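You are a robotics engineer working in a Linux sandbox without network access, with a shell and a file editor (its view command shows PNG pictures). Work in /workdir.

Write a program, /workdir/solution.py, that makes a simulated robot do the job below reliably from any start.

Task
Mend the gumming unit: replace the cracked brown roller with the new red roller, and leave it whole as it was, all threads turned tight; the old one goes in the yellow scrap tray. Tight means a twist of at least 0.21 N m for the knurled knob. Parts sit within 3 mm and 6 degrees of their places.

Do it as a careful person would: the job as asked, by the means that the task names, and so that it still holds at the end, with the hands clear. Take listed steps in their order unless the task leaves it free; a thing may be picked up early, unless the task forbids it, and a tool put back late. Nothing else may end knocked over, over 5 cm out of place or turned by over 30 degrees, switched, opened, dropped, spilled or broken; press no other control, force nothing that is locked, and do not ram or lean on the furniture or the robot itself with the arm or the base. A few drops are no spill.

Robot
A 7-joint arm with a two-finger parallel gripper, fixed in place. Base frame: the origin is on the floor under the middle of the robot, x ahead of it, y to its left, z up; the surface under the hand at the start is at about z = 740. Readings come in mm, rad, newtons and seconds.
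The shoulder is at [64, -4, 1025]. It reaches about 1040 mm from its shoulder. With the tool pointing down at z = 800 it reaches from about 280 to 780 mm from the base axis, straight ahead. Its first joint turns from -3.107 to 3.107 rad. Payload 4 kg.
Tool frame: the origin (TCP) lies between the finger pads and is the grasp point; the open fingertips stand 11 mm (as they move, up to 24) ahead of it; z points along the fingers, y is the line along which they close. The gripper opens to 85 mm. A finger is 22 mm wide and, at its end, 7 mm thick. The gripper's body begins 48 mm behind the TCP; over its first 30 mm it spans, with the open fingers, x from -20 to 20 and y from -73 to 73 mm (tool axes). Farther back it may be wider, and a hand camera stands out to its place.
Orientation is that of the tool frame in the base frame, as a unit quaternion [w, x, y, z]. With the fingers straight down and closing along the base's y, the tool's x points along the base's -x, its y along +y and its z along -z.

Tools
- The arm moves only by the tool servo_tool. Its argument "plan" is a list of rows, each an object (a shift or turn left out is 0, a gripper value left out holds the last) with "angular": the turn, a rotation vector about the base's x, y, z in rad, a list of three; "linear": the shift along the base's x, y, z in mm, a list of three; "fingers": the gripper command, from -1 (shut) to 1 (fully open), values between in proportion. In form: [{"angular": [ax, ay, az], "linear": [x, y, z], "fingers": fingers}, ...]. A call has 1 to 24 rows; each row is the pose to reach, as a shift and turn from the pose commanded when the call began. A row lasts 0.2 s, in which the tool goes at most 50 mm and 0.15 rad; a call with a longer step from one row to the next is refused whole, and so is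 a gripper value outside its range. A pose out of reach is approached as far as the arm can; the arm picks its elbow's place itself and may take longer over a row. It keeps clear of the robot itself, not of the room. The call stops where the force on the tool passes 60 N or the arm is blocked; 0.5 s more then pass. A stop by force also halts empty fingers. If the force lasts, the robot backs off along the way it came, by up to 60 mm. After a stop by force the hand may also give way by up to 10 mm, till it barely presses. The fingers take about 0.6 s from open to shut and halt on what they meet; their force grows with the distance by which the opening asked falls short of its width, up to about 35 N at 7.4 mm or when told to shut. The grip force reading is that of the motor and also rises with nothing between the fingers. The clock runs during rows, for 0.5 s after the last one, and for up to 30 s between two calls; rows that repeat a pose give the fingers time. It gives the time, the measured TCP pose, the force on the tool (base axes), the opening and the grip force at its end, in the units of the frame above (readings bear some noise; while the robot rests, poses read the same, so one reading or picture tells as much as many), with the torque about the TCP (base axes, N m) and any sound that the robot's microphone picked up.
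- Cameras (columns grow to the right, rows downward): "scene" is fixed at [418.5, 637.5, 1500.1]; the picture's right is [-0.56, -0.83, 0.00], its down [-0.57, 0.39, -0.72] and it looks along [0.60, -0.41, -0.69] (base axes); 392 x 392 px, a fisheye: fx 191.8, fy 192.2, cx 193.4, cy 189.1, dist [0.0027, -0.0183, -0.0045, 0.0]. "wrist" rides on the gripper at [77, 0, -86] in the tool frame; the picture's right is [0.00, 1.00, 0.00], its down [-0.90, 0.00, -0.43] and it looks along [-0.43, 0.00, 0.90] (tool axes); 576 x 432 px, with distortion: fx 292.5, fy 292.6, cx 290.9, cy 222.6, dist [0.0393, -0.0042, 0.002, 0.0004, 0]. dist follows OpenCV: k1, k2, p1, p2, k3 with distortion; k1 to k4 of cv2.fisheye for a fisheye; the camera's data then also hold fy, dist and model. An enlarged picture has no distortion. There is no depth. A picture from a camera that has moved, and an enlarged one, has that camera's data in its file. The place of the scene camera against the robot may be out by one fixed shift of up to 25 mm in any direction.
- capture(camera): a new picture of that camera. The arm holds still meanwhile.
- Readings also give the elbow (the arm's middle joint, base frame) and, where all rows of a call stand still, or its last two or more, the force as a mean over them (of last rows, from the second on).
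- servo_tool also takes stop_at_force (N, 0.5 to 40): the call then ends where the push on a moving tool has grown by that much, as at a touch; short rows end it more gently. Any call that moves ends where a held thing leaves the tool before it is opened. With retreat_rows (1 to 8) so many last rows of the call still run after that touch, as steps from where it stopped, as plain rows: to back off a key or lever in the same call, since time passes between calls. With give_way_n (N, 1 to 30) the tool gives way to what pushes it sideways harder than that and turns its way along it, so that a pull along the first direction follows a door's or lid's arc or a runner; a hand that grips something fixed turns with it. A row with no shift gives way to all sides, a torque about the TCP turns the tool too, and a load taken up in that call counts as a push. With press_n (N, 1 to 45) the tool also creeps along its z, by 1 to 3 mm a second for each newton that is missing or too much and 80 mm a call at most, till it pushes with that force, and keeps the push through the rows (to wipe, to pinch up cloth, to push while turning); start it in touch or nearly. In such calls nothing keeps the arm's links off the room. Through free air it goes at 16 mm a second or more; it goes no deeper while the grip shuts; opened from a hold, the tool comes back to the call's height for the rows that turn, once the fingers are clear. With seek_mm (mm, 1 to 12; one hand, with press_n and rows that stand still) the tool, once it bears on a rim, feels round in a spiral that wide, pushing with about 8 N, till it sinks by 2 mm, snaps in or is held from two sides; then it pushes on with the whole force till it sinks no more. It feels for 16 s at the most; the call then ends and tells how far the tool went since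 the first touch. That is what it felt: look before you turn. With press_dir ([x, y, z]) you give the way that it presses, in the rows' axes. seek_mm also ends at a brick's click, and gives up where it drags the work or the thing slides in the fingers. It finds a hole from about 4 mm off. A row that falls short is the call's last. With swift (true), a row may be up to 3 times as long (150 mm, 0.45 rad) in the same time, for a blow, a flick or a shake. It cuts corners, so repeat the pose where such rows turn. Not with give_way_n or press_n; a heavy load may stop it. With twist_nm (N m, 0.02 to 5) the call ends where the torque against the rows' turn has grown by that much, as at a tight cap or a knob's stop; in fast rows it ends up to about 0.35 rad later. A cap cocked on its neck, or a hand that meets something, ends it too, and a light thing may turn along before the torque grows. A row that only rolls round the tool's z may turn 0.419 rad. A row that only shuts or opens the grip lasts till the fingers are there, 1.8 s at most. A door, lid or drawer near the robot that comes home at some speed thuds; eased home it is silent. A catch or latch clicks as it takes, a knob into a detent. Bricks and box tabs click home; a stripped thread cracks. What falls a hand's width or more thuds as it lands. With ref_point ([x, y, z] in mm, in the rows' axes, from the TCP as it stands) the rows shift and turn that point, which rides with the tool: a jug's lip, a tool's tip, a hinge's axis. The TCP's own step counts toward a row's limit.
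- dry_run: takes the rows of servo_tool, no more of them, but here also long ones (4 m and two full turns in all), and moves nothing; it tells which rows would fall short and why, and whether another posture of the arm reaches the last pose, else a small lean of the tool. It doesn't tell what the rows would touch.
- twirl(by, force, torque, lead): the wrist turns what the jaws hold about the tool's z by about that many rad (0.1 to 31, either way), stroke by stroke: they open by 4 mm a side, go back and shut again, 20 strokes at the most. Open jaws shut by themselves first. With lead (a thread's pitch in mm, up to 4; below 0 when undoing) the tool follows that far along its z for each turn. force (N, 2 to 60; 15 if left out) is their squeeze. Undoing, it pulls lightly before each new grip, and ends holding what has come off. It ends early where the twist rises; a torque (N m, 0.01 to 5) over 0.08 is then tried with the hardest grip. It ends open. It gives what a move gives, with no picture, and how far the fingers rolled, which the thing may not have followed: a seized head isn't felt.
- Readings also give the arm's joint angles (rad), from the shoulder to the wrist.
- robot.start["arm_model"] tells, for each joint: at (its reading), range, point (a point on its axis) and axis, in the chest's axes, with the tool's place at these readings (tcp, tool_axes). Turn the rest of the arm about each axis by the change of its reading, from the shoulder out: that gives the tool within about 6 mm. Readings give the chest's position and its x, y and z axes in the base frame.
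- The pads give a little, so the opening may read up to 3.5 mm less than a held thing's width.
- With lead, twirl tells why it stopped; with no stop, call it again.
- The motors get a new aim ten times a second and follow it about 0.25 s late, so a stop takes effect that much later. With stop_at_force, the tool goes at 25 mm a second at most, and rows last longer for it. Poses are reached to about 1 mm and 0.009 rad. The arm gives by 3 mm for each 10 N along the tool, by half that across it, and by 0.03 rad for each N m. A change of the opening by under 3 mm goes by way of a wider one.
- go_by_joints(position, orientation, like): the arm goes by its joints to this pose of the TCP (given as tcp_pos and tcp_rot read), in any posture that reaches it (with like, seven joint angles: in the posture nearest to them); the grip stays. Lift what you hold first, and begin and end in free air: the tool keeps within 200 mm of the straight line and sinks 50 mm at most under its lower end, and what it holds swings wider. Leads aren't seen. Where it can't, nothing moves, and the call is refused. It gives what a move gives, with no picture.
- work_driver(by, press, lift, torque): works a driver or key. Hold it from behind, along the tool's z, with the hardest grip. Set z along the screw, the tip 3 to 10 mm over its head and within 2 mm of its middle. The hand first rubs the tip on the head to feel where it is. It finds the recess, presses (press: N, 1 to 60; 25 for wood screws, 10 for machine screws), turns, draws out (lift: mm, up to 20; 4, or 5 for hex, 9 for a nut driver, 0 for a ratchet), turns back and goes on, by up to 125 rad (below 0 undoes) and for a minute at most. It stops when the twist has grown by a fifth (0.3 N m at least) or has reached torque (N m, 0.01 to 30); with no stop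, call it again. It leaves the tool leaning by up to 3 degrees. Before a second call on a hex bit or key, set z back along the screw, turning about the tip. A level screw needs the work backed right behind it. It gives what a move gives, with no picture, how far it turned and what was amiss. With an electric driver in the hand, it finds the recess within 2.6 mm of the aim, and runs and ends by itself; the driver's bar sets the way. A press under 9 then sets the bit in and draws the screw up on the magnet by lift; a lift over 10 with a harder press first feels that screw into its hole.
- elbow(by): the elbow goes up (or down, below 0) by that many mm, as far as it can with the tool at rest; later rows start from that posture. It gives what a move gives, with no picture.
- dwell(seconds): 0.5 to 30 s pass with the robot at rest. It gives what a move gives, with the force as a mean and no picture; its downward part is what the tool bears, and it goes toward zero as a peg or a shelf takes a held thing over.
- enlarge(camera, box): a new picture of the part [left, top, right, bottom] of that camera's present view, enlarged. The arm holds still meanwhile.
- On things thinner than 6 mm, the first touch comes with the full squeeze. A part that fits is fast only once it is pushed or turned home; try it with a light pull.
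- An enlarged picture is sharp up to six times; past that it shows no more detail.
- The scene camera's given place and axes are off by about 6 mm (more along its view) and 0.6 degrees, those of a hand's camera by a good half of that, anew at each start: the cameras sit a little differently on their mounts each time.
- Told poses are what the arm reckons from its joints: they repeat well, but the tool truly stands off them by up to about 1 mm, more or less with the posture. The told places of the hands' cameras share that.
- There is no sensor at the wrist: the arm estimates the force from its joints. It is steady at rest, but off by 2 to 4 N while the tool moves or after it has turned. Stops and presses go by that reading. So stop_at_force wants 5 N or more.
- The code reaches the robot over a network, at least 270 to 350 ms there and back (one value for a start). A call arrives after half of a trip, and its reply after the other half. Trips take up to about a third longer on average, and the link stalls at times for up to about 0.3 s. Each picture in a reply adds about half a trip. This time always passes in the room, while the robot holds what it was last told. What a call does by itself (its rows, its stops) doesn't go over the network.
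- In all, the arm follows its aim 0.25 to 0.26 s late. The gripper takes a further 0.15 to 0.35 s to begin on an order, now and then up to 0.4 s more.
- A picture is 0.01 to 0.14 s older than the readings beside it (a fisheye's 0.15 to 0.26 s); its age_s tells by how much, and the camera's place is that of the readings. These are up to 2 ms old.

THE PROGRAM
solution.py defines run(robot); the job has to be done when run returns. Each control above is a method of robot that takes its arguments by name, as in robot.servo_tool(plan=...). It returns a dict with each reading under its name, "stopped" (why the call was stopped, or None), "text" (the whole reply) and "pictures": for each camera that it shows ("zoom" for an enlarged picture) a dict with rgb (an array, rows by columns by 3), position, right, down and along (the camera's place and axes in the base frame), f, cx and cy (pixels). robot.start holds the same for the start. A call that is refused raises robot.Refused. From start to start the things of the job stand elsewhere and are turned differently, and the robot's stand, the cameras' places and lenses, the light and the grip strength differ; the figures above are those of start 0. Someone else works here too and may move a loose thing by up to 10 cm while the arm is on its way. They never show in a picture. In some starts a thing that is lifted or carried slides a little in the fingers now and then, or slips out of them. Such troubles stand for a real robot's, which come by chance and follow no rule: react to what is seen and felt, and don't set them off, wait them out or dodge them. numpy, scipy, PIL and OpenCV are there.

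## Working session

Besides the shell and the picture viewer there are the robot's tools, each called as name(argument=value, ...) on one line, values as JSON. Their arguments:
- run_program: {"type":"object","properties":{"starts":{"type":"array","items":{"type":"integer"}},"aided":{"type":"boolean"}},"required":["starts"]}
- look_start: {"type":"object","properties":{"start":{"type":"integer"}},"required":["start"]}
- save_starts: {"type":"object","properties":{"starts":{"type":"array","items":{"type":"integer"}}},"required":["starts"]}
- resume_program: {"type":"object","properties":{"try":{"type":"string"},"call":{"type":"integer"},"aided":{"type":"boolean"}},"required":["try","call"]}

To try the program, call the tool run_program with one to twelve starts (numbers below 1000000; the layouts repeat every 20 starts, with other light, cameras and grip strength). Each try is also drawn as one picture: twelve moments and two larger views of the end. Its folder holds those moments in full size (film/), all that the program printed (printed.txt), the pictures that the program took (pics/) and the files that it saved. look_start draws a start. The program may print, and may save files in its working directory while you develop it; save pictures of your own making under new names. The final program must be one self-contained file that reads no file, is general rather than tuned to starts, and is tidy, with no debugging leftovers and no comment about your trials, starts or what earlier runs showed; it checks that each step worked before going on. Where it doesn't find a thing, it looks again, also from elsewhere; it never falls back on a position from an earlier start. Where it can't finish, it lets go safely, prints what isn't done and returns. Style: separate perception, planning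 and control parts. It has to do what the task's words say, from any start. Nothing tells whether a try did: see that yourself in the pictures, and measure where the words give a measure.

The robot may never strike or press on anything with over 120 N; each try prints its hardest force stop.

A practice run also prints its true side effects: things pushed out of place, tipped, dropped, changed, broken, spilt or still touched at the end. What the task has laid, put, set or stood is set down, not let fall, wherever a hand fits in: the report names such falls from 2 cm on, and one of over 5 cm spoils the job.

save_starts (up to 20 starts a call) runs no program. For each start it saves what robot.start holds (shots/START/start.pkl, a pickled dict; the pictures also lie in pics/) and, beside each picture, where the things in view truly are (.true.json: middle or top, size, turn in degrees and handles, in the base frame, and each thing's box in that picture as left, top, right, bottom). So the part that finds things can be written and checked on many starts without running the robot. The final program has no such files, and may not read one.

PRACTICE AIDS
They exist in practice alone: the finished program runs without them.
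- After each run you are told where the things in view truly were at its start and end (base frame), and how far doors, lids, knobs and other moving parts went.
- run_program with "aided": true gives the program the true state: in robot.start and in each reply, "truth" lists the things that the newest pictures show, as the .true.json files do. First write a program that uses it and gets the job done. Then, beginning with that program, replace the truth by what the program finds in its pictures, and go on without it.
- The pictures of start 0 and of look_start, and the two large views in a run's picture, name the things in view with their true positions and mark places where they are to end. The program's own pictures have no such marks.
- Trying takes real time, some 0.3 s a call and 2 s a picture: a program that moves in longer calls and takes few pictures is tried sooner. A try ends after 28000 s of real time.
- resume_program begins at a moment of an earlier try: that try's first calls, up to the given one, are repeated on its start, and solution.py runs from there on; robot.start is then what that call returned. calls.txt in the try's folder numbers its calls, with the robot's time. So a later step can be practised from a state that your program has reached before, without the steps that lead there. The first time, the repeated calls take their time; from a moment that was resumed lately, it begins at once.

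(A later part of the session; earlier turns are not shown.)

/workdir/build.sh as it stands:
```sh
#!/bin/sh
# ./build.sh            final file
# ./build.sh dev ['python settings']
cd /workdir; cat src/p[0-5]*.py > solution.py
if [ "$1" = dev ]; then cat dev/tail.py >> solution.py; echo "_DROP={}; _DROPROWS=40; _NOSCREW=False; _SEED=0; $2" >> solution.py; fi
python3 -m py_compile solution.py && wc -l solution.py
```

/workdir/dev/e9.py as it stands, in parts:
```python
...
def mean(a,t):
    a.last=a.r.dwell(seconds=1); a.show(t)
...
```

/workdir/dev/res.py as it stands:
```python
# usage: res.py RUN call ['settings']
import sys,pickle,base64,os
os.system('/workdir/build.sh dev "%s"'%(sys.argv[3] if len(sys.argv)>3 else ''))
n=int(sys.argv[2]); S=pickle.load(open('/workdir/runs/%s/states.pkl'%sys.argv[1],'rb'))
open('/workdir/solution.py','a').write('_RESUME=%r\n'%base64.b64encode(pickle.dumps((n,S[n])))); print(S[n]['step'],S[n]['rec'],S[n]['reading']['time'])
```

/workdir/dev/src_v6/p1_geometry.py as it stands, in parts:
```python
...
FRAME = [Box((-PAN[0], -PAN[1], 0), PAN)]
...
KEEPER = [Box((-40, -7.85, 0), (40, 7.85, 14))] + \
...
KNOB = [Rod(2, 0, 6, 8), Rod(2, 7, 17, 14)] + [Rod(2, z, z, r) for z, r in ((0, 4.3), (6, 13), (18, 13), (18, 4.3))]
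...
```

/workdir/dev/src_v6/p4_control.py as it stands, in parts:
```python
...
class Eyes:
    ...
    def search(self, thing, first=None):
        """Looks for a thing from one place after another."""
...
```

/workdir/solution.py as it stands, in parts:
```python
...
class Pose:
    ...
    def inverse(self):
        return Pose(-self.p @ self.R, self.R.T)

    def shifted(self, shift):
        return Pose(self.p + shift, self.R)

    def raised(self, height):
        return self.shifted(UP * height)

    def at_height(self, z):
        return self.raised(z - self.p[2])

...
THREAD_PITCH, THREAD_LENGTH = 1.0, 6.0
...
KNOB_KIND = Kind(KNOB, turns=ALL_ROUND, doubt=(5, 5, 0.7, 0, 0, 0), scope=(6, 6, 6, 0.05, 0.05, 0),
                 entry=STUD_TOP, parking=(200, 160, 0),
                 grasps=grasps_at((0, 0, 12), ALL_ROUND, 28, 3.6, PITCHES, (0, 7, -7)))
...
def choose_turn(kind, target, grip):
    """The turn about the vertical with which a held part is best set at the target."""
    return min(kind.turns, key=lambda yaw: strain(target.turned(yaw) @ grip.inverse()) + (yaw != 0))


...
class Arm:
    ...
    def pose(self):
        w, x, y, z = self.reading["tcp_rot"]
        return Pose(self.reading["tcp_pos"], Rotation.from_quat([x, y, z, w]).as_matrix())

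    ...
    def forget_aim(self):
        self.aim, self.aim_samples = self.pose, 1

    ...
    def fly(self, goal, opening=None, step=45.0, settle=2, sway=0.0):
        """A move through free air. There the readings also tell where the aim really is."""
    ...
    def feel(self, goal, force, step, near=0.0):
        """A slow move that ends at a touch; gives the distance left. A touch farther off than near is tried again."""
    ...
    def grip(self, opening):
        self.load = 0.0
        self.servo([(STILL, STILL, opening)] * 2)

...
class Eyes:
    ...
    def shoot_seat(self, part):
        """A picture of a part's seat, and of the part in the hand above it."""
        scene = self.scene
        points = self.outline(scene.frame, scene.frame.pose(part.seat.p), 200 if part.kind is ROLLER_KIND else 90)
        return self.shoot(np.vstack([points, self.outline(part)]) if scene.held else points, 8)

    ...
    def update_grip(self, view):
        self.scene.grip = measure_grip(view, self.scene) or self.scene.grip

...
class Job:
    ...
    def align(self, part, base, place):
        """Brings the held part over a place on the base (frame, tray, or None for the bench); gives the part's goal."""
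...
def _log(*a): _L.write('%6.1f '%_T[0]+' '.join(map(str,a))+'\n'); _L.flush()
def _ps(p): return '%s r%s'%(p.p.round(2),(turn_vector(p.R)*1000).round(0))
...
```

```bash
cd /workdir && sed -n 363,460p runs/052_start504/log.txt | cut -c1-200
```

```text
 855.8 ATTEMPT fit the right keeper
 855.8 STATE 231
 855.8 TAKE right keeper
 861.9   > servo   20 [-160.   -47.     0.2] [0.1 0.3 2.5]  -> [421.1, -137.8, 904.5] F [0.7, 0.1, -0.2] Mz -0.02 w 30.1 j3/7 -1.002 0.819 
 864.2   > servo   7 [-40.  -11.8   0.1] [-0.06  0.02  0.63]  -> [381.3, -149.5, 904.4] F [1.3, 0.9, -3.4] Mz 0.29 w 30.1 j3/7 -1.19 1.321 
 864.2   fit v57 KEEPER up1 sup 0.85 at [ 380.74 -149.41  740.55] yaw 1.569 d [-0.11 -0.18 -0.14] r[0. 0. 0.] 
 865.9   > servo   1 [-0.1 -0.   0.2] [-0.  0.  0.]  -> [381.4, -149.6, 904.4] F [1.1, 1.3, -3.4] Mz 0.24 w 30.1 j3/7 -1.189 1.321 
 867.6   > servo   4 [  0.    0.  -88.4] [-0. -0. -0.]  -> [380.8, -149.2, 816.3] F [0.1, 0.6, -0.7] Mz 0.24 w 30.1 j3/7 -0.963 1.145 
 867.6   fit v58 KEEPER up1 sup 0.89 at [ 380.5  -149.34  740.3 ] yaw 1.568 d [ 0.07  0.24 -0.25] r[ 0.  0. -0.] 
 867.6 LIFT right keeper
 869.5   > servo   1 [-0.3  0.   0. ] [-0.  0.  0.]  -> [380.7, -149.2, 816.3] F [-0.1, 0.1, -0.9] Mz 0.26 w 30.1 j3/7 -0.963 1.145 
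 872.2   > servo   9 [  0.    0.  -44.3] [-0. -0.  0.] {'stop_at_force': 7} -> [380.8, -149.1, 772.0] F [-0.9, -0.4, -0.6] Mz -0.04 w 30.1 j3/7 -0.845 1.031 
 874.1   > servo   2 [0. 0. 0.] [0. 0. 0.]  -> [380.9, -149.5, 772.2] F [-0.5, -1.0, -0.8] Mz 0.0 w 15.5 j3/7 -0.84 1.023 
 875.4   > servo   2 [0. 0. 8.] [0. 0. 0.] {'stop_at_force': 12} -> [380.4, -149.5, 779.7] F [1.4, 2.0, -0.9] Mz -0.29 w 15.5 j3/7 -0.86 1.044 
 877.5   > servo   5 [  0.    0.  124.8] [-0. -0.  0.]  -> [380.4, -149.5, 905.1] F [0.2, 0.1, -2.0] Mz -0.15 w 15.5 j3/7 -1.175 1.328 
 877.5 INSERT right keeper
 877.5 ALIGN right keeper frame
 881.2   > servo   14 [200.3 -45.6   0. ] [-0.   -0.   -1.57]  -> [581.2, -194.5, 904.5] F [1.5, 2.4, -1.6] Mz -0.33 w 15.5 j3/7 -0.588 0.049 
 881.2   fit v59 KEEPER up1 sup 0.88 at [ 581.86 -194.46  903.72] yaw 3.139 d [-0.33  0.36  0.51] r[ 0. -4.  2.] 
 881.2   fit v59 FRAME up1 sup 0.75 at [580.69 -89.64 740.1 ] yaw -0.002 d [-0.27  0.32  0.42] r[ 0.  0. -0.] 
 881.2 GRIP [-0.33  0.36  0.51] r[ 0. -4.  2.] aim-pose [ 0.27 -0.3   0.33] r[-1.  1.  0.]
 881.2 LOWER
 883.3   > servo   1 [-0.1  0.5  0. ] [ 0. -0.  0.]  -> [581.1, -194.5, 904.5] F [1.8, 1.9, -1.2] Mz -0.36 w 15.5 j3/7 -0.588 0.051 
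 884.8   > servo   3 [  0.    0.  -17.3] [ 0. -0. -0.]  -> [581.1, -194.6, 887.1] F [0.2, 0.5, -0.1] Mz -0.22 w 15.5 j3/7 -0.6 0.03 
 888.2   > servo   24 [ -0.1   0.1 -37.8] [ 0. -0.  0.] {'stop_at_force': 5.5} -> [580.3, -194.5, 872.5] F [0.5, 0.4, 1.7] Mz 0.07 w 15.5 j3/7 -0.59 0.021 ['stopped in row 12: TOUCH']
 890.2   > servo   15 [ -0.1   0.1 -22.9] [ 0. -0.  0.] {'stop_at_force': 11} -> [580.3, -194.5, 871.7] F [-2.7, -0.1, -2.9] Mz -0.09 w 15.5 j3/7 -0.585 0.024 ['stopped in row 6: TOUCH']
 890.2 GAP 13.14 right keeper
 892.0   > servo   4 [ 0.   0.  15.9] [0. 0. 0.] {'stop_at_force': 12} -> [580.8, -194.7, 887.7] F [0.9, -0.5, 1.8] Mz -0.25 w 15.5 j3/7 -0.592 0.033 
 892.0 ALIGN right keeper frame
 893.1   > servo   1 [ 0.   0.  17.4] [0. 0. 0.]  -> [580.4, -194.7, 905.5] F [0.5, -0.8, 1.4] Mz 0.02 w 15.5 j3/7 -0.597 0.045 
 894.6   > servo   3 [-0.1  0.1  0. ] [ 0. -0.  0.]  -> [580.9, -194.6, 905.4] F [1.3, -1.3, 1.5] Mz 0.0 w 15.5 j3/7 -0.595 0.045 
 894.6   fit v60 KEEPER up1 sup 0.89 at [ 581.73 -194.24  905.02] yaw -3.140 d [ 0.04 -0.01  0.13] r[-0. -8. -2.] 
 894.6   fit v60 FRAME up1 sup 0.73 at [580.44 -89.73 740.23] yaw -0.001 d [-0.25 -0.09  0.12] r[0. 0. 1.] 
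 894.6 GRIP [-0.29  0.34  0.64] r[ -0. -12.  -0.] aim-pose [ 0.05  0.21 -0.27] r[-3. -1.  0.]
 894.6 LOWER
 896.6   > servo   1 [-0.2 -0.   0. ] [ 0.   -0.01 -0.  ]  -> [580.7, -194.0, 904.8] F [1.0, -2.8, 1.0] Mz 0.02 w 15.5 j3/7 -0.6 0.045 
 898.2   > servo   3 [  0.    0.  -17.3] [-0. -0. -0.]  -> [580.7, -194.7, 887.7] F [2.0, -0.7, 1.8] Mz -0.02 w 15.5 j3/7 -0.588 0.038 
 901.9   > servo   24 [ -0.    0.1 -38. ] [-0.  0. -0.] {'stop_at_force': 5.5} -> [580.0, -194.4, 872.4] F [-0.7, 0.4, -0.4] Mz 0.02 w 15.5 j3/7 -0.576 0.033 ['stopped in row 14: TOUCH']
 904.0   > servo   15 [ -0.    0.1 -22.6] [-0.  0. -0.] {'stop_at_force': 11} -> [580.2, -194.3, 871.9] F [-0.8, -1.8, -1.0] Mz -0.12 w 15.5 j3/7 -0.571 0.031 ['stopped in row 7: TOUCH']
 904.0 GAP 13.09 right keeper
 905.7   > servo   4 [ 0.   0.  15.9] [0. 0. 0.] {'stop_at_force': 12} -> [580.4, -194.4, 887.8] F [-0.2, 1.4, -1.0] Mz -0.06 w 15.5 j3/7 -0.576 0.042 
 905.7 ALIGN right keeper frame
 906.8   > servo   1 [ 0.   0.  17.2] [0. 0. 0.]  -> [580.3, -194.6, 905.2] F [-2.0, 1.2, -0.6] Mz -0.05 w 15.5 j3/7 -0.581 0.054 
 908.3   > servo   3 [1.  0.1 0. ] [-0.  0. -0.]  -> [581.3, -194.7, 905.0] F [-2.3, 1.0, 0.5] Mz 0.06 w 15.5 j3/7 -0.579 0.054 
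 908.3   fit v61 KEEPER up1 sup 0.86 at [ 582.7  -194.34  905.3 ] yaw 3.140 d [ 0.4   0.03 -0.31] r[ -0. -14.   0.] 
 908.3   fit v61 FRAME up1 sup 0.79 at [580.42 -89.65 740.11] yaw -0.001 d [-0.02  0.08 -0.12] r[0. 0. 0.] 
 908.3 GRIP [0.1  0.38 0.32] r[ -0. -25.   0.] aim-pose [-0.2   0.21 -0.  ] r[-1. -4.  0.]
 908.3 LOWER
 910.4   > servo   1 [-0.3  0.2  0. ] [ 0.   -0.02  0.  ]  -> [580.8, -193.9, 905.7] F [-0.3, 0.7, -1.5] Mz -0.07 w 15.5 j3/7 -0.585 0.054 
 911.9   > servo   3 [  0.    0.  -17.6] [-0. -0. -0.]  -> [580.9, -194.2, 887.4] F [-1.5, 1.4, 1.0] Mz 0.1 w 15.5 j3/7 -0.572 0.045 
 914.1   > servo   24 [  0.1  -0.  -38. ] [-0. -0.  0.] {'stop_at_force': 5.5} -> [581.4, -194.0, 883.4] F [-0.3, -0.6, 0.4] Mz -0.12 w 15.5 j3/7 -0.569 0.045 ['stopped in row 7: TOUCH']
 916.6   > servo   22 [  0.1  -0.  -34. ] [-0. -0.  0.] {'stop_at_force': 11} -> [582.1, -194.0, 880.9] F [0.7, 3.3, -0.2] Mz -0.09 w 15.5 j3/7 -0.562 0.044 ['stopped in row 8: TOUCH']
 916.6 GAP 22.53 right keeper
 918.0   > servo   2 [0.  0.  6.5] [0. 0. 0.] {'stop_at_force': 12} -> [581.2, -194.7, 888.0] F [0.8, -3.9, 0.7] Mz -0.12 w 15.5 j3/7 -0.569 0.052 
 918.0 ALIGN right keeper frame
 919.1   > servo   1 [ 0.   0.  17.6] [0. 0. 0.]  -> [580.7, -194.1, 905.9] F [-0.3, -2.2, -0.4] Mz -0.02 w 15.5 j3/7 -0.574 0.065 
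 920.7   > servo   3 [-1.9 -0.   0. ] [-0. -0.  0.]  -> [579.7, -194.0, 905.2] F [0.2, -1.5, -0.2] Mz -0.05 w 15.5 j3/7 -0.574 0.063 
 920.7   fit v62 KEEPER up1 sup 0.85 at [ 582.19 -193.75  905.77] yaw 3.141 d [ 1.43 -0.01 -0.47] r[  0. -66.  -1.] 
 920.7   fit v62 FRAME up1 sup 0.80 at [580.49 -89.77 740.1 ] yaw 0.000 d [ 0.07 -0.12 -0.  ] r[0. 0. 1.] 
 923.4   > servo   3 [-1.3 -0.2 -0.1] [-0.   -0.06  0.  ]  -> [577.9, -194.0, 905.5] F [-0.8, -3.6, 0.6] Mz 0.1 w 15.5 j3/7 -0.586 0.061 
 923.4   fit v63 KEEPER up1 sup 0.87 at [ 579.12 -193.41  905.45] yaw 3.141 d [ 0.02 -0.02 -0.1 ] r[-0.  1.  0.] 
 923.4   fit v63 FRAME up1 sup 0.81 at [580.81 -89.49 739.98] yaw -0.000 d [ 0.31  0.28 -0.12] r[ 0.  0. -1.] 
 923.4 GRIP [ 1.53  0.34 -0.25] r[ -0. -90.  -1.] aim-pose [-0.07 -0.27 -0.34] r[-1. -1. -0.]
 923.4 LOWER
 925.6   > servo   1 [0.3 0.1 0. ] [ 0.  0. -0.]  -> [578.8, -194.2, 905.0] F [0.0, -3.3, 1.2] Mz 0.06 w 15.5 j3/7 -0.586 0.061 
 927.1   > servo   3 [  0.    0.  -18.6] [ 0.  0. -0.]  -> [577.9, -194.4, 886.3] F [0.1, -2.8, 2.3] Mz 0.17 w 15.5 j3/7 -0.572 0.052 
 930.8   > servo   24 [  0.1   0.1 -37.9] [ 0. -0. -0.] {'stop_at_force': 5.5} -> [578.2, -194.2, 871.8] F [-0.5, -0.2, 0.1] Mz 0.03 w 15.5 j3/7 -0.559 0.045 ['stopped in row 14: TOUCH']
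 932.9   > servo   15 [  0.1   0.1 -23.3] [ 0. -0. -0.] {'stop_at_force': 11} -> [578.4, -194.3, 871.4] F [-0.7, 0.1, -2.0] Mz -0.23 w 15.5 j3/7 -0.553 0.044 ['stopped in row 6: TOUCH']
 932.9 GAP 13.85 right keeper
 934.5   > servo   4 [ 0.   0.  15.1] [0. 0. 0.] {'stop_at_force': 12} -> [578.4, -194.4, 886.9] F [-0.1, 1.3, 0.4] Mz 0.1 w 15.5 j3/7 -0.565 0.063 
 934.5 ALIGN right keeper frame
 935.6   > servo   1 [ 0.   0.  18.5] [0. 0. 0.]  -> [577.9, -194.8, 905.0] F [-0.2, 1.0, -0.4] Mz 0.01 w 15.5 j3/7 -0.574 0.075 
 937.2   > servo   3 [1.1 1.1 0. ] [ 0. -0. -0.]  -> [579.0, -193.4, 904.7] F [0.9, -0.3, 0.9] Mz 0.08 w 15.5 j3/7 -0.572 0.072 
 937.2   fit v64 KEEPER up1 sup 0.86 at [ 580.17 -193.12  904.78] yaw 3.141 d [ 0.07 -0.01  0.11] r[-0. -5. -0.] 
 937.2   fit v64 FRAME up1 sup 0.79 at [580.53 -89.88 740.02] yaw 0.000 d [-0.28 -0.39  0.04] r[0. 0. 1.] 
 937.2 GRIP [ 1.6   0.34 -0.13] r[ -0. -95.  -1.] aim-pose [-0.2   0.17  0.18] r[ 3. -2.  1.]
 937.2 LOWER
 939.4   > servo   1 [-0.2 -0.3  0. ] [-0.   -0.01  0.  ]  -> [579.1, -193.6, 904.9] F [0.9, 0.8, 1.0] Mz 0.19 w 15.5 j3/7 -0.572 0.07 
 940.9   > servo   3 [  0.    0.  -18.2] [-0.  0.  0.]  -> [578.9, -193.1, 886.5] F [0.3, 1.5, 1.5] Mz 0.03 w 15.5 j3/7 -0.559 0.061 
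 943.0   > servo   24 [  0.   -0.1 -37.9] [-0.  0. -0.] {'stop_at_force': 5.5} -> [579.3, -193.2, 882.8] F [0.3, 1.1, -0.4] Mz 0.18 w 15.5 j3/7 -0.555 0.059 ['stopped in row 6: TOUCH']
 945.1   > servo   22 [  0.   -0.1 -34.1] [-0.  0. -0.] {'stop_at_force': 11} -> [579.6, -193.3, 882.4] F [-0.4, -0.5, -0.8] Mz 0.03 w 15.5 j3/7 -0.552 0.061 ['stopped in row 6: TOUCH']
 945.1 GAP 24.72 right keeper
 946.4   > servo   2 [0.  0.  4.3] [0. 0. 0.] {'stop_at_force': 12} -> [579.2, -193.1, 886.8] F [0.1, -1.6, -1.6] Mz -0.08 w 15.5 j3/7 -0.553 0.065 
 946.4 ALIGN right keeper frame
 947.5   > servo   1 [ 0.   0.  18.3] [0. 0. 0.]  -> [579.3, -193.4, 904.9] F [0.2, -3.7, 0.0] Mz -0.1 w 15.5 j3/7 -0.562 0.077 
 949.0   > servo   3 [ 0.  -2.1  0. ] [-0.  0. -0.]  -> [579.8, -195.4, 904.8] F [-0.5, -2.5, 1.0] Mz -0.14 w 15.5 j3/7 -0.56 0.082 
 949.0   fit v65 KEEPER up1 sup 0.83 at [ 581.13 -194.82  905.53] yaw 3.140 d [ 0.31  0.05 -0.37] r[  0. -11.   1.] 
 949.0   fit v65 FRAME up1 sup 0.81 at [580.52 -89.48 739.93] yaw 0.000 d [-0.01  0.4  -0.09] r[0. 0. 0.] 
 949.0 GRIP [ 1.91  0.38 -0.49] r[   0. -106.    0.] aim-pose [ 0.53 -0.1   0.18] r[ 1.  0. -0.]
 949.0 LOWER
 951.1   > servo   1 [-0.5  0.4  0. ] [-0.   -0.01  0.  ]  -> [578.9, -195.1, 905.3] F [0.2, -1.8, -0.5] Mz -0.19 w 15.5 j3/7 -0.562 0.079 
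 952.5   > servo   3 [  0.    0.  -18.7] [-0. -0.  0.]  -> [578.5, -195.1, 886.5] F [-0.2, -1.2, 0.3] Mz -0.12 w 15.5 j3/7 -0.548 0.07 
 954.8   > servo   24 [  0.1   0.  -38.1] [ 0. -0.  0.] {'stop_at_force': 5.5} -> [579.0, -195.3, 882.3] F [0.4, -0.5, 0.6] Mz -0.07 w 15.5 j3/7 -0.543 0.07 ['stopped in row 7: TOUCH']
 957.1   > servo   22 [  0.1   0.  -34.1] [ 0. -0.  0.] {'stop_at_force': 11} -> [578.7, -194.8, 881.8] F [-0.9, -0.5, -0.5] Mz 0.01 w 15.5 j3/7 -0.538 0.066 ['stopped in row 7: TOUCH']
 957.1 GAP 24.61 right keeper
 958.3   > servo   2 [0.  0.  4.4] [0. 0. 0.] {'stop_at_force': 12} -> [579.3, -195.5, 886.3] F [-0.1, -0.2, -1.4] Mz -0.02 w 15.5 j3/7 -0.545 0.077 
 958.3 SEARCH frame
 959.6   > servo   1 [ 0.   0.  18.8] [0. 0. 0.]  -> [578.3, -194.8, 905.2] F [2.2, -1.4, -1.7] Mz -0.09 w 15.5 j3/7 -0.553 0.089 
```

```bash
cd /workdir && sed -n 1,37p runs/052_start504/log.txt | cut -c1-200; sed -n 588,608p runs/052_start504/log.txt | cut -c1-200; sed -n 664,684p runs/052_start504/log.txt | cut -c1-200
```

```text
   0.0 ATTEMPT find the unit, the red roller and the tray
   0.0 STATE 0
   0.9   > servo   1 [ 0.   0.  29.8] [0. 0. 0.]  -> [390.7, 242.5, 1159.8] F [1.3, 2.9, -2.1] Mz 0.04 w 85.2 j3/7 -0.176 2.473 
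   9.1   > go_by   0 [] []  -> [439.0, 277.5, 1159.3] F [2.5, 4.3, -3.0] Mz -0.69 w 85.2 j3/7 0.033 0.012 
   9.1 SEARCH frame
  10.6   > servo   3 [0.  0.4 0.7] [-0.  0. -0.]  -> [439.1, 277.9, 1160.5] F [3.9, 4.3, -1.4] Mz -0.64 w 85.2 j3/7 0.035 0.007 
  10.6   fit v0 FRAME up1 sup 0.78 at [585.06 -88.67 732.38] yaw -0.000 d [ 0.84 -6.95 -7.62] r[ 0.  0. 34.] 
  10.6   fit v0 FRAME up1 sup 0.71 at [585.12 -88.64 732.37] yaw 3.141 d [-0.89  6.92 -7.63] r[ 0.  0. 33.] 
  10.6 CALIBRATE
  17.6   > servo   21 [ 146.  -347.6 -139.5] [ 0.22  0.44 -2.16]  -> [584.9, -69.3, 1021.4] F [1.7, 2.9, -3.0] Mz -0.27 w 85.2 j3/7 0.49 -1.246 
  21.8   > servo   14 [ -67.  -124.1 -116. ] [-0.23 -0.24  1.56]  -> [518.1, -193.4, 905.1] F [3.1, 3.9, -1.6] Mz -0.68 w 85.2 j3/7 -0.024 0.658 
  23.3   > servo   3 [ 0.   0.  -8.5] [ 0.  0. -0.]  -> [518.3, -193.6, 896.6] F [3.8, 3.1, -1.3] Mz -0.55 w 85.2 j3/7 -0.028 0.663 
  25.0   > servo   1 [0.  0.  8.5] [0. 0. 0.]  -> [518.0, -193.3, 905.5] F [4.2, 4.6, -2.5] Mz -0.78 w 85.2 j3/7 -0.024 0.654 
  27.0   > servo   6 [ 44.1 105.   96.1] [-0.   0.3 -0. ]  -> [561.8, -88.7, 1001.8] F [2.0, 3.3, -3.3] Mz -0.44 w 85.2 j3/7 0.068 0.204 
  29.7   > servo   6 [-19.2 105.  -88.3] [0. 0. 0.]  -> [542.6, 16.5, 912.7] F [2.7, 2.7, -1.5] Mz -0.53 w 85.2 j3/7 0.042 -0.012 
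  34.3   > servo   16 [  42.2 -184.8   92.9] [ 0.23 -0.24  1.56]  -> [584.7, -168.2, 1005.7] F [3.1, 2.9, -2.2] Mz -0.11 w 85.2 j3/7 -0.401 1.89 
  34.3   fit v1 FRAME up1 sup 0.83 at [580.67 -89.66 739.98] yaw -0.000 d [-4.39 -0.99 -0.02] r[ 0.  0. -0.] mount [-0.15 -0.65 -7.09] r[-13.  -3.  -3.]
  34.3   fit v1 FRAME up1 sup 0.84 at [580.66 -89.66 739.98] yaw -0.000 d [-0.01 -0.    0.  ] r[0. 0. 0.] mount [-0.01 -0.   -0.01] r[-0.  0. -0.]
  34.3 SEARCH scrap tray
  43.6   > servo   14 [-89.6  78.7 149.1] [ 0.   -0.   -1.57]  -> [495.2, -89.6, 1154.7] F [2.5, 3.4, -3.1] Mz -0.6 w 85.2 j3/7 -0.185 0.251 
  43.6   fit v6 TRAY up1 sup 0.70 at [640.29 252.78 740.61] yaw -3.141 d [ 2.16 -5.05  0.62] r[0. 0. 0.] 
  43.6 SEARCH red roller
  46.1   > servo   3 [ 0.  -0.   0.1] [-0.  0. -0.]  -> [495.3, -89.6, 1154.8] F [2.6, 4.1, -2.5] Mz -0.62 w 85.2 j3/7 -0.185 0.251 
  46.1   fit v7 ROLLER up1 sup 0.70 at [ 643.85 -345.7   764.13] yaw 2.715 d [ 6.82 -0.92  2.15] r[ 0.  0. -0.] 
  46.1   fit v7 ROLLER up1 sup 0.59 at [ 643.53 -334.46  789.38] yaw 2.730 d [ 1.33 -1.07  1.4 ] r[ 0.  0. 15.] 
  46.1   fit v7 ROLLER up1 sup 0.53 at [ 642.28 -314.44  827.33] yaw 2.689 d [-0.48 -8.08 11.34] r[  0.   0. -26.] 
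  46.1   fit v7 ROLLER up1 sup 0.60 at [ 642.36 -302.15  856.56] yaw 2.702 d [-7.51 -7.83 10.57] r[  0.   0. -13.] 
  46.1 INSPECT red roller
  50.2   > servo   9 [ 120.1 -175.6 -120.8] [-0.09  0.29  0.56]  -> [615.5, -265.3, 1033.8] F [2.5, 3.4, -1.2] Mz -0.39 w 85.2 j3/7 -0.157 0.965 
  55.2   > servo   18 [-55.8 -94.1   0.1] [-0.  -0.  -2.2]  -> [559.4, -359.4, 1033.9] F [2.4, 4.0, -1.5] Mz -0.3 w 85.2 j3/7 0.25 -0.927 
  55.2   fit v8 ROLLER up1 sup 0.88 at [ 644.47 -345.76  763.4 ] yaw 2.711 d [-0.59 -0.2  -0.73] r[ 0.  2. -4.] 
  55.2   fit v8 ROLLER up1 sup 0.88 at [ 644.49 -345.77  763.42] yaw 2.711 d [ 4.53 -0.24 -1.64] r[ 0.  6. -3.] 
  55.2 INSPECTED True red roller kind 0  (array([ 644.47, -345.76,  763.4 ]), 155, np.float64(0.0)) true ([644.0, -346.0, 764.0], -25.0, 0) v8
  55.2 SURVEY
  60.6   > servo   16 [-64.3 269.8 120.9] [-0.25 -0.23  1.62]  -> [495.2, -89.8, 1155.6] F [4.3, 3.0, -0.8] Mz -0.4 w 85.2 j3/7 -0.112 0.255 
  60.6   fit v10 FRAME up1 sup 0.73 at [580.65 -89.63 741.15] yaw 0.001 d [-0.01  0.03  1.17] r[0. 0. 1.] 
  60.6 ATTEMPT take off the left knob
1075.7 GAP 24.95 right keeper
1076.9   > servo   2 [0. 0. 4.] [0. 0. 0.] {'stop_at_force': 12} -> [579.0, -193.8, 886.0] F [-0.2, 0.6, -2.6] Mz 0.07 w 15.5 j3/7 -0.44 0.143 
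1076.9 ALIGN right keeper frame
1078.0   > servo   1 [ 0.   0.  19.1] [0. 0. 0.]  -> [578.2, -193.9, 904.6] F [1.1, 0.6, -1.6] Mz 0.2 w 15.5 j3/7 -0.449 0.154 
1079.5   > servo   3 [-2.  -0.2  0. ] [ 0. -0. -0.]  -> [576.6, -194.1, 904.8] F [-1.3, 0.1, -1.5] Mz 0.03 w 15.5 j3/7 -0.45 0.157 
1079.5   fit v77 KEEPER up1 sup 0.82 at [ 577.57 -193.68  904.81] yaw 3.133 d [ 0.   -0.01 -0.09] r[0. 1. 1.] 
1079.5   fit v77 FRAME up1 sup 0.83 at [580.62 -89.78 740.18] yaw -0.001 d [-0.23 -0.07  0.05] r[ 0.  0. -0.] 
1079.5 GRIP [ 3.28  0.35 -0.77] r[   0. -171.    0.] aim-pose [-0.06 -0.17  0.12] r[-0. -1.  3.]
1079.5 LOWER
1081.5   > servo   1 [-0.2 -0.2  0. ] [-0.  0.  0.]  -> [576.6, -194.1, 904.7] F [-1.0, 0.0, -1.8] Mz 0.06 w 15.5 j3/7 -0.45 0.157 
1083.0   > servo   3 [  0.    0.  -19.1] [-0. -0.  0.]  -> [576.6, -193.9, 885.8] F [-1.5, 1.1, -0.6] Mz 0.02 w 15.5 j3/7 -0.436 0.148 
1088.2   > servo   24 [ -0.1  -0.2 -38. ] [-0. -0.  0.] {'stop_at_force': 5.5} -> [576.4, -194.2, 856.7] F [-0.1, 1.2, 1.8] Mz 0.04 w 15.5 j3/7 -0.414 0.136 ['stopped in row 21: TOUCH']
1088.2 GAP -0.11 right keeper
1090.0   > servo   2 [0. 0. 0.] [0. 0. 0.]  -> [576.4, -194.3, 856.7] F [-0.5, 1.2, 1.3] Mz -0.01 w 30.4 j3/7 -0.417 0.145 
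1091.4   > servo   2 [ 0.  0. 20.] [-0.  0. -0.]  -> [576.8, -194.3, 877.2] F [-1.0, 1.1, 0.6] Mz 0.07 w 30.4 j3/7 -0.429 0.157 
1091.4 CHECK_SEATED right keeper
1092.4   > servo   1 [ 0.   0.  28.3] [-0.  0. -0.]  -> [576.3, -194.4, 905.0] F [0.0, 1.3, -0.9] Mz -0.06 w 30.4 j3/7 -0.442 0.173 
1094.3   > servo   4 [ 4.1 -0.4  0. ] [0.   0.17 0.  ]  -> [580.5, -194.0, 904.7] F [-0.4, 0.4, -0.8] Mz 0.22 w 30.4 j3/7 -0.398 0.152 
1094.3   fit v78 FRAME up1 sup 0.80 at [580.43 -89.75 740.19] yaw -0.000 d [-0.19  0.03  0.01] r[0. 0. 1.] 
1094.3   fit v78 KEEPER up1 sup 0.89 at [ 580.69 -194.56  826.44] yaw -0.000 d [0.27 0.2  0.25] r[0. 0. 0.] 
1094.3 SEATED right keeper [0.27 0.2  0.25]
1151.4   > servo   2 [0.  0.  4.7] [0. 0. 0.] {'stop_at_force': 12} -> [579.6, 15.8, 886.7] F [1.0, -0.4, -1.3] Mz -0.05 w 15.5 j3/7 -0.442 -0.333 
1151.4 ALIGN left keeper frame
1152.7   > servo   1 [ 0.   0.  18.3] [0. 0. 0.]  -> [579.7, 15.9, 905.3] F [-0.6, 1.1, 0.9] Mz 0.04 w 15.5 j3/7 -0.454 -0.316 
1154.2   > servo   3 [-2.  -0.1  0. ] [ 0.  0. -0.]  -> [577.5, 15.5, 905.1] F [1.8, 0.9, 1.8] Mz 0.07 w 15.5 j3/7 -0.454 -0.316 
1154.2   fit v85 KEEPER up1 sup 0.84 at [578.72  15.83 905.11] yaw -3.138 d [ 0.16  0.   -0.  ] r[ -0. -11.  -0.] 
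1154.2   fit v85 FRAME up1 sup 0.89 at [580.52 -89.62 740.49] yaw -0.001 d [-0.1   0.04  0.03] r[ 0.  0. -0.] 
1154.2 GRIP [ 2.65  0.37 -0.32] r[  -0. -168.    2.] aim-pose [ 0.18  0.14 -0.04] r[ 0.  1. -1.]
1154.2 LOWER
1156.3   > servo   1 [-0.3  0.1  0. ] [ 0.   -0.01 -0.  ]  -> [577.1, 15.5, 904.8] F [2.0, -0.2, 1.5] Mz 0.3 w 15.5 j3/7 -0.452 -0.321 
1157.7   > servo   3 [  0.    0.  -18.4] [-0. -0. -0.]  -> [577.4, 15.7, 886.4] F [0.5, -1.0, 0.1] Mz 0.14 w 15.5 j3/7 -0.435 -0.337 
1161.2   > servo   24 [ -0.1   0.  -37.9] [ 0. -0. -0.] {'stop_at_force': 5.5} -> [577.3, 15.5, 870.7] F [-0.3, 1.2, 0.1] Mz -0.07 w 15.5 j3/7 -0.417 -0.349 ['stopped in row 13: TOUCH']
1164.9   > servo   14 [ -0.1   0.  -22. ] [ 0. -0. -0.] {'stop_at_force': 11} -> [577.2, 15.6, 857.6] F [0.4, -1.0, 1.1] Mz 0.27 w 15.5 j3/7 -0.401 -0.36 ['stopped in row 14: TOUCH']
1164.9 GAP -0.07 left keeper
1166.5   > servo   2 [0. 0. 0.] [0. 0. 0.]  -> [577.1, 15.5, 857.5] F [-0.2, -1.1, 1.6] Mz 0.27 w 30.4 j3/7 -0.408 -0.353 
1167.8   > servo   2 [ 0.  0. 20.] [0. 0. 0.]  -> [577.2, 15.6, 877.3] F [-1.9, 0.0, -0.6] Mz -0.12 w 30.4 j3/7 -0.424 -0.332 
1167.8 CHECK_SEATED left keeper
1168.9   > servo   1 [ 0.   0.  27.4] [0. 0. 0.]  -> [577.1, 15.2, 904.6] F [1.9, -2.3, 0.4] Mz 0.17 w 30.4 j3/7 -0.443 -0.305 
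1170.5   > servo   4 [ 3.5 -0.4  0. ] [ 0.    0.17 -0.  ]  -> [580.6, 14.8, 904.3] F [0.3, -0.6, 1.2] Mz 0.18 w 30.4 j3/7 -0.438 -0.267 
1170.5   fit v86 FRAME up1 sup 0.82 at [580.36 -89.74 740.31] yaw -0.001 d [-0.16 -0.11 -0.18] r[ 0.  0. -0.] 
1170.5   fit v86 KEEPER up1 sup 0.89 at [580.83  15.33 826.48] yaw -0.001 d [0.38 0.06 0.17] r[0. 0. 0.] 
1170.5 SEATED left keeper [0.38 0.06 0.17]
```

```bash
cd /workdir && cat > dev/t31.py <<'EOF'
import glob,re,collections
import numpy as np
C=collections.defaultdict(list)
for f in sorted(glob.glob('/workdir/runs/*/log.txt')):
    run=f.split('/')[-2]
    if int(run[:3])<21: continue
    cur=None; seq=[]; out=[]
    for l in open(f):
        m=re.search(r'INSERT (\w+) (\w+)',l)
        if m:
            if cur and seq: out.append((cur,seq))
            cur=m.group(2); seq=[]
        if re.search(r'ATTEMPT|LAY_DOWN|CHECK_SEATED',l):
            if cur and seq: out.append((cur,seq))
            cur=None; seq=[]
        m=re.search(r'GAP (\S+)',l)
        if m and cur: seq.append(float(m.group(1)))
    s=' '.join(k[:2]+':'+','.join('%.0f'%g for g in q) for k,q in out if k!='roller' or len(q)>1)
    if s: print(run,s)
    for k,q in out: C[k].append(len(q) if q[-1]<2.5 else 7)
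for k in C: print(k,sorted(collections.Counter(C[k]).items()))
EOF
python3 dev/t31.py; grep -l "seek_mm" dev/*.py dev/*/*.py
```

```text
021_start10 ke:0 ke:-0 kn:-0 kn:-1
021_start13 ke:0 ke:0 kn:0 kn:0
021_start2 ke:0 ke:14,15,15,14,26,1 kn:-1 kn:-0
023_start14 kn:-1
023_start6 ke:14,1 ke:1 kn:0 kn:0
025_start23 ke:1 ke:0 kn:-1 kn:-1
025_start31 ke:0 ke:0 kn:0
025_start32 ke:-0 ke:15,1 kn:-1 kn:0
025_start35 ke:14,14,17 ke:14,24,25,0 ke:1 kn:-0 kn:0
025_start36 ke:-0 kn:0 kn:0,1 kn:0
025_start38 ke:0 ke:-0 kn:-1 kn:-1
026_start13 ke:0 ke:0 kn:-0 kn:-0
026_start4 ke:0 ke:14,0 kn:0 kn:-0
026_start7 ro:3,-1 ke:24,-1 ke:1 kn:1 kn:4,2
030_start41 ke:13,0 ke:1,-0 ke:14,13,24,1 kn:0 kn:3,-0
030_start42 ke:-1 ke:1 kn:-1
030_start43 ke:0 kn:-1
030_start45 kn:0 kn:1,1 kn:-0
030_start49 ke:-0 ke:1 kn:-0 kn:0
030_start54 ke:23,24,13,-0 ke:0 kn:-0
030_start57 ke:-1 ke:-0 kn:-0
032_start54 kn:-0
033_start57 kn:-1
038_start110 ke:0 ke:0 kn:0 kn:-0
038_start111 ke:23,-0 ke:22,1 kn:-1 kn:0
038_start112 ke:-0 ke:14,0 kn:-0 kn:0
038_start113 ke:0 ke:-0 kn:-1 kn:-0
038_start114 ke:13,0 ke:13,14,-0 kn:-0 kn:-1
038_start115 ke:-0 ke:-0 kn:0 kn:-0
038_start116 ke:13,-0 ke:14,13,13,-0 kn:-0 kn:-1
038_start117 ke:0 ke:0 kn:-0 kn:0
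038_start118 ke:-0 ke:1 kn:-1 kn:2
038_start119 ke:-1 ke:14,-0 kn:-1 kn:0
038_start120 ke:13,13,24,-0 ke:-0 kn:0 kn:-1
038_start121 ke:-0 ke:15,1 kn:-0 kn:-0
040_start319 ke:13,13,24,0 ke:23,24,23,1 kn:-0 kn:-0
047_start407 ke:13,0 ke:0
047_start419 ke:24,-1 ke:1
048_start412 ke:14,24,24,-0 ke:-0
052_start502 ke:13,-0 ke:0 kn:-1 kn:3,4,5,-0
052_start504 ke:13,13,23,14,25,25 ke:25,25,25,13,14,14 ke:24,25,25,-0 ke:24,20,24,-0 kn:3,4,4,-1 kn:4,4,3,-1
052_start509 ke:25,-0 ke:14,14,1 kn:-0 kn:-0
roller [(1, 81), (2, 1)]
keeper [(1, 45), (2, 17), (3, 2), (4, 10), (6, 1), (7, 3)]
knob [(1, 65), (2, 4), (4, 3)]
```

```bash
cd /workdir && cat > dev/t32.py <<'EOF'
import glob,re,collections
import numpy as np
np.set_printoptions(precision=2,suppress=True,linewidth=200)
num=lambda s:np.array([float(x) for x in s.split()])
rows=collections.defaultdict(list); seat=collections.defaultdict(list)
for f in sorted(glob.glob('/workdir/runs/*/log.txt')):
    run=f.split('/')[-2]
    if int(run[:3])<21: continue
    cur=None; first=False; L=open(f).read().split('\n')
    for i,l in enumerate(L):
        m=re.search(r'INSERT (\w+) (\w+)',l)
        if m: cur=m.group(2); first=True; g=None
        if re.search(r'ATTEMPT|LAY_DOWN',l): cur=None
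        m=re.search(r'fit v\d+ FRAME up1 sup (\S+) at \[(.*?)\] yaw (\S+)',l)
        if m: fr=num(m.group(2)); fy=float(m.group(3))
        m=re.search(r'fit v\d+ (KEEPER|KNOB) up1 sup (\S+) at \[(.*?)\] yaw (\S+)',l)
        if m: ty=float(m.group(4))
        m=re.search(r'GRIP \[(.*?)\] r\[(.*?)\]',l)
        if m and cur and first: g=np.r_[num(m.group(1)),num(m.group(2))]
        m=re.search(r'GAP (\S+)',l)
        if m and cur and first and g is not None:
            first=False
            if np.abs(g[:3]).max()<2: rows[cur].append((run,g,fr[2],np.cos(ty-fy),float(m.group(1))))
        m=re.search(r'SEATED \w+ (\w+) \[(.*?)\]',l)
        if m: seat[m.group(1)].append(num(m.group(2)))
for k in ('keeper','knob'):
    G=np.array([r[1] for r in rows[k]]); print(k,len(G),G.mean(0),G.std(0),'frame z',np.mean([r[2] for r in rows[k]]),np.std([r[2] for r in rows[k]]))
    print('seated',np.mean(seat[k],0),np.std(seat[k],0))
for r in rows['keeper']: print(r[0],r[1],'fz %.2f'%r[2],'c %.0f'%r[3],'gap %.0f'%r[4])
EOF
python3 dev/t32.py
```

```text
keeper 74 [ 0.23 -0.02  0.25  0.   -2.34 -1.26] [0.67 0.36 0.46 0.   3.06 4.27] frame z 740.2085135135135 0.417575636237973
seated [ 0.04 -0.03  0.14] [0.3  0.21 0.29]
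knob 71 [-0.07 -0.02  0.35  0.   -3.69  0.49] [0.75 0.45 0.58 0.   6.64 5.88] frame z 740.1369014084507 0.4669969736286277
seated [ 0.02 -0.01 -0.01] [0.16 0.14 0.36]
021_start10 [ 0.42  0.08  0.72 -0.   -7.   -1.  ] fz 740.15 c -1 gap 0
021_start10 [ 0.43  0.12  0.31 -0.   -7.   -2.  ] fz 740.35 c -1 gap -0
021_start13 [ 0.88 -0.07  0.04  0.    0.    0.  ] fz 740.87 c -1 gap 0
021_start13 [ 0.57 -0.06 -0.16 -0.   -6.    3.  ] fz 740.45 c -1 gap 0
021_start2 [ 0.5   0.19  1.02  0.   -3.   -3.  ] fz 741.11 c -1 gap 0
021_start2 [ 0.63  0.23  0.18  0.   -1.   -2.  ] fz 740.82 c -1 gap 14
023_start6 [ 0.36 -0.87 -0.39  0.   -4.    1.  ] fz 741.49 c -1 gap 14
023_start6 [ 0.03 -0.84  0.07  0.   -5.    3.  ] fz 741.06 c -1 gap 1
025_start23 [ 0.46  0.51  0.36  0.   -3.    2.  ] fz 740.13 c -1 gap 1
025_start23 [ 0.48  0.55 -0.59  0.   -6.    5.  ] fz 740.20 c -1 gap 0
025_start31 [ 0.63 -0.35  0.04  0.   -5.    1.  ] fz 740.23 c -1 gap 0
025_start31 [ 0.26 -0.35 -0.27 -0.   -4.    6.  ] fz 740.34 c -1 gap 0
025_start32 [ 0.47 -0.22  0.32 -0.   -3.   -0.  ] fz 740.34 c -1 gap -0
025_start32 [ 0.37 -0.23 -0.23 -0.   -1.    1.  ] fz 739.60 c -1 gap 15
025_start35 [-0.91  0.22  0.1   0.   -4.   -1.  ] fz 739.93 c -1 gap 14
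025_start35 [-0.58  0.21 -0.39  0.   -1.   -2.  ] fz 739.94 c -1 gap 14
025_start35 [-0.99  0.2  -0.29  0.   -6.   -2.  ] fz 739.92 c -1 gap 1
025_start36 [ 0.66 -0.29  0.28 -0.   -2.   -1.  ] fz 740.78 c -1 gap -0
025_start38 [ 1.17 -0.13  0.46  0.   -3.    3.  ] fz 740.46 c -1 gap -0
026_start13 [ 0.62  0.04  0.16 -0.   -4.   -1.  ] fz 740.12 c -1 gap 0
026_start13 [ 0.73  0.01 -0.06 -0.   -2.   -1.  ] fz 739.65 c -1 gap 0
026_start4 [ 0.47 -0.53  0.73 -0.   -9.   -1.  ] fz 740.38 c -1 gap 0
026_start4 [ 0.98 -0.51 -0.41 -0.    0.    1.  ] fz 740.38 c -1 gap 14
026_start7 [ -0.66   0.51   0.23   0.    -1.   -17.  ] fz 740.58 c -1 gap 24
026_start7 [ -0.11   0.54   0.2   -0.     6.   -16.  ] fz 739.71 c -1 gap 1
030_start41 [-0.65 -0.24  0.5  -0.   -6.    3.  ] fz 739.96 c -1 gap 13
030_start41 [ 0.19 -0.2  -0.5  -0.   -2.    7.  ] fz 739.98 c -1 gap 14
030_start42 [-0.17 -0.17  0.77  0.   -1.   -0.  ] fz 740.49 c -1 gap -1
030_start42 [ 0.02 -0.16  0.16 -0.    0.   -1.  ] fz 739.43 c -1 gap 1
030_start43 [ 0.63  0.11 -0.23  0.   -6.   -1.  ] fz 740.73 c -1 gap 0
030_start49 [ 0.3  -0.54  0.44 -0.   -5.   -3.  ] fz 740.14 c -1 gap -0
030_start49 [ 0.14 -0.5  -0.1   0.   -2.   -3.  ] fz 739.13 c -1 gap 1
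030_start54 [ 0.25 -0.49  0.18  0.   -5.   -3.  ] fz 740.61 c -1 gap 23
030_start54 [ 0.03 -0.49  0.11 -0.    2.    0.  ] fz 740.32 c -1 gap 0
030_start57 [ 0.47  0.09  0.53  0.   -3.   -3.  ] fz 740.38 c -1 gap -1
030_start57 [ 1.42  0.08  0.15  0.   -2.   -1.  ] fz 740.08 c -1 gap -0
038_start110 [ 1.38  0.01 -0.05 -0.    2.   -3.  ] fz 740.04 c -1 gap 0
038_start110 [ 1.55 -0.02  0.48  0.   -1.   -5.  ] fz 739.86 c -1 gap 0
038_start111 [-0.42  0.37  0.29 -0.   -2.    4.  ] fz 740.20 c -1 gap 23
038_start111 [-0.56  0.4   0.34 -0.   -3.   -3.  ] fz 740.03 c -1 gap 22
038_start112 [-0.26 -0.03  1.47  0.    1.   -0.  ] fz 740.02 c -1 gap -0
038_start112 [-0.56 -0.02 -0.2  -0.   -3.    0.  ] fz 739.78 c -1 gap 14
038_start113 [ 0.46  0.51  0.88  0.   -7.   -2.  ] fz 740.05 c -1 gap 0
038_start113 [ 0.6   0.51 -0.19 -0.   -4.    0.  ] fz 739.96 c -1 gap -0
038_start114 [ 0.07 -0.3   0.29  0.   -3.   -6.  ] fz 740.08 c -1 gap 13
038_start114 [-0.38 -0.29 -0.2  -0.   -0.   -7.  ] fz 740.43 c -1 gap 13
038_start115 [ 1.17 -0.23  0.    0.   -5.   -6.  ] fz 740.16 c -1 gap -0
038_start115 [ 1.72 -0.23  0.51  0.   -4.   -2.  ] fz 740.27 c -1 gap -0
038_start116 [ 0.32 -0.25  0.36 -0.    7.    5.  ] fz 740.49 c -1 gap 13
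038_start116 [-0.   -0.23  0.    0.    3.    5.  ] fz 740.56 c -1 gap 14
038_start117 [ 0.24 -0.57  0.55  0.    0.   -2.  ] fz 740.18 c -1 gap 0
038_start117 [-0.3  -0.56 -0.34  0.    2.   -3.  ] fz 740.09 c -1 gap 0
038_start118 [-0.25  0.28  0.47  0.   -3.   -5.  ] fz 740.22 c -1 gap -0
038_start118 [-0.43  0.35  0.64 -0.   -4.   -1.  ] fz 739.36 c -1 gap 1
038_start119 [ 1.92 -0.03  0.65 -0.    0.   -9.  ] fz 740.56 c -1 gap -1
038_start119 [  1.67  -0.02   0.42  -0.    -1.   -10.  ] fz 739.79 c -1 gap 14
038_start120 [-0.08  0.11  0.51 -0.   -2.   -3.  ] fz 740.15 c -1 gap 13
038_start120 [-0.63  0.08  0.28 -0.   -2.   -2.  ] fz 740.23 c -1 gap -0
038_start121 [ 0.43  0.54  0.37 -0.   -3.   -4.  ] fz 740.13 c -1 gap -0
038_start121 [ 0.76  0.57  0.01  0.    1.   -3.  ] fz 739.16 c -1 gap 15
040_start319 [-1.12 -0.24  0.18  0.   -2.    3.  ] fz 740.48 c -1 gap 13
040_start319 [-0.98 -0.21  1.97 -0.   -1.    1.  ] fz 740.18 c -1 gap 23
047_start407 [  0.19   0.62   0.39   0.   -12.    -4.  ] fz 740.53 c -1 gap 13
047_start407 [-0.24  0.64  0.07  0.   -4.    0.  ] fz 740.26 c -1 gap 0
047_start419 [ 0.84  0.05  1.34 -0.   -3.   -7.  ] fz 740.54 c -1 gap 24
047_start419 [ 0.96  0.12  0.57  0.    2.   -9.  ] fz 739.33 c -1 gap 1
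048_start412 [-0.04  0.25  0.51  0.    0.    0.  ] fz 740.44 c -1 gap 14
048_start412 [-0.73  0.21  0.19  0.    0.    2.  ] fz 740.34 c -1 gap -0
052_start502 [-0.33 -0.4  -0.47 -0.   -1.    5.  ] fz 740.50 c -1 gap 13
052_start502 [-0.21 -0.39 -0.62  0.   -3.    3.  ] fz 740.36 c -1 gap 0
052_start504 [-0.33  0.36  0.51  0.   -4.    2.  ] fz 740.10 c -1 gap 13
052_start504 [-0.81  0.38  0.9  -0.    1.    2.  ] fz 740.43 c -1 gap 24
052_start509 [ 0.58 -0.23  0.3   0.   -1.   -0.  ] fz 740.29 c -1 gap 25
052_start509 [ 0.6  -0.22  0.65  0.   -3.   -0.  ] fz 739.61 c -1 gap 14
```

```bash
cd /workdir && cat > dev/seek_tail.py <<'EOF'

_OFFS=[(0,0),(0.8,0),(-1.5,0),(0,1.2),(0,-1.2),(1.5,1),(-2.5,-1)]; _PRESS=9; _SEEK=3; _ROWS=2
def _ins(self,part):
    scene,arm=self.scene,self.arm
    place = part.seat.raised(THREAD_LENGTH if part.kind is KNOB_KIND else 0)
    turned = place.turned(choose_turn(part.kind, scene.frame.pose @ place, scene.grip))
    clear = part.kind.entry - place.p[2] + 4
    for off in _OFFS:
        goal = self.align(part, scene.frame, turned.shifted((*off, 0)))
        tool = goal @ scene.grip.inverse()
        arm.fly(tool.at_height(arm.aim.p[2]), settle=0)
        arm.fly(tool.raised(clear), step=25)
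        arm.feel(tool.raised(-9), force=5.5, step=1.6, near=np.inf)
        gap = arm.pose.p[2]-tool.p[2]; out=['%.1f'%gap]
        for _ in range(3):
            if gap<2.5: break
            t0=arm.reading['time']
            arm.reading=arm.robot.servo_tool(plan=[dict(linear=[0,0,0])]*_ROWS,press_n=_PRESS,seek_mm=_SEEK,press_dir=[0,0,-1]); arm.forget_aim()
            gap = arm.pose.p[2]-tool.p[2]; out.append('%.1f %s (%.0fs)'%(gap,(arm.pose.p-tool.p)[:2].round(1),arm.reading['time']-t0))
            _log('TEXT',arm.reading['text'].replace('\n',' | ')[:900])
        print(off,' -> '.join(out),'grip',_ps(scene.grip@scene.grasp.after),'frame',scene.frame.pose.p.round(1))
        arm.feel(arm.aim.raised(clear - gap), force=12, step=4)
    self.eyes.update_grip(self.eyes.shoot_seat(part)); print(_ps(scene.grip@scene.grasp.after))
    raise SystemError('done')
Job.insert=_ins
EOF
python3 dev/res.py 052_start504 231 "_STEPS=1"; cat dev/seek_tail.py >> solution.py
```

```text
1881 solution.py
fit the right keeper False 855.8
```

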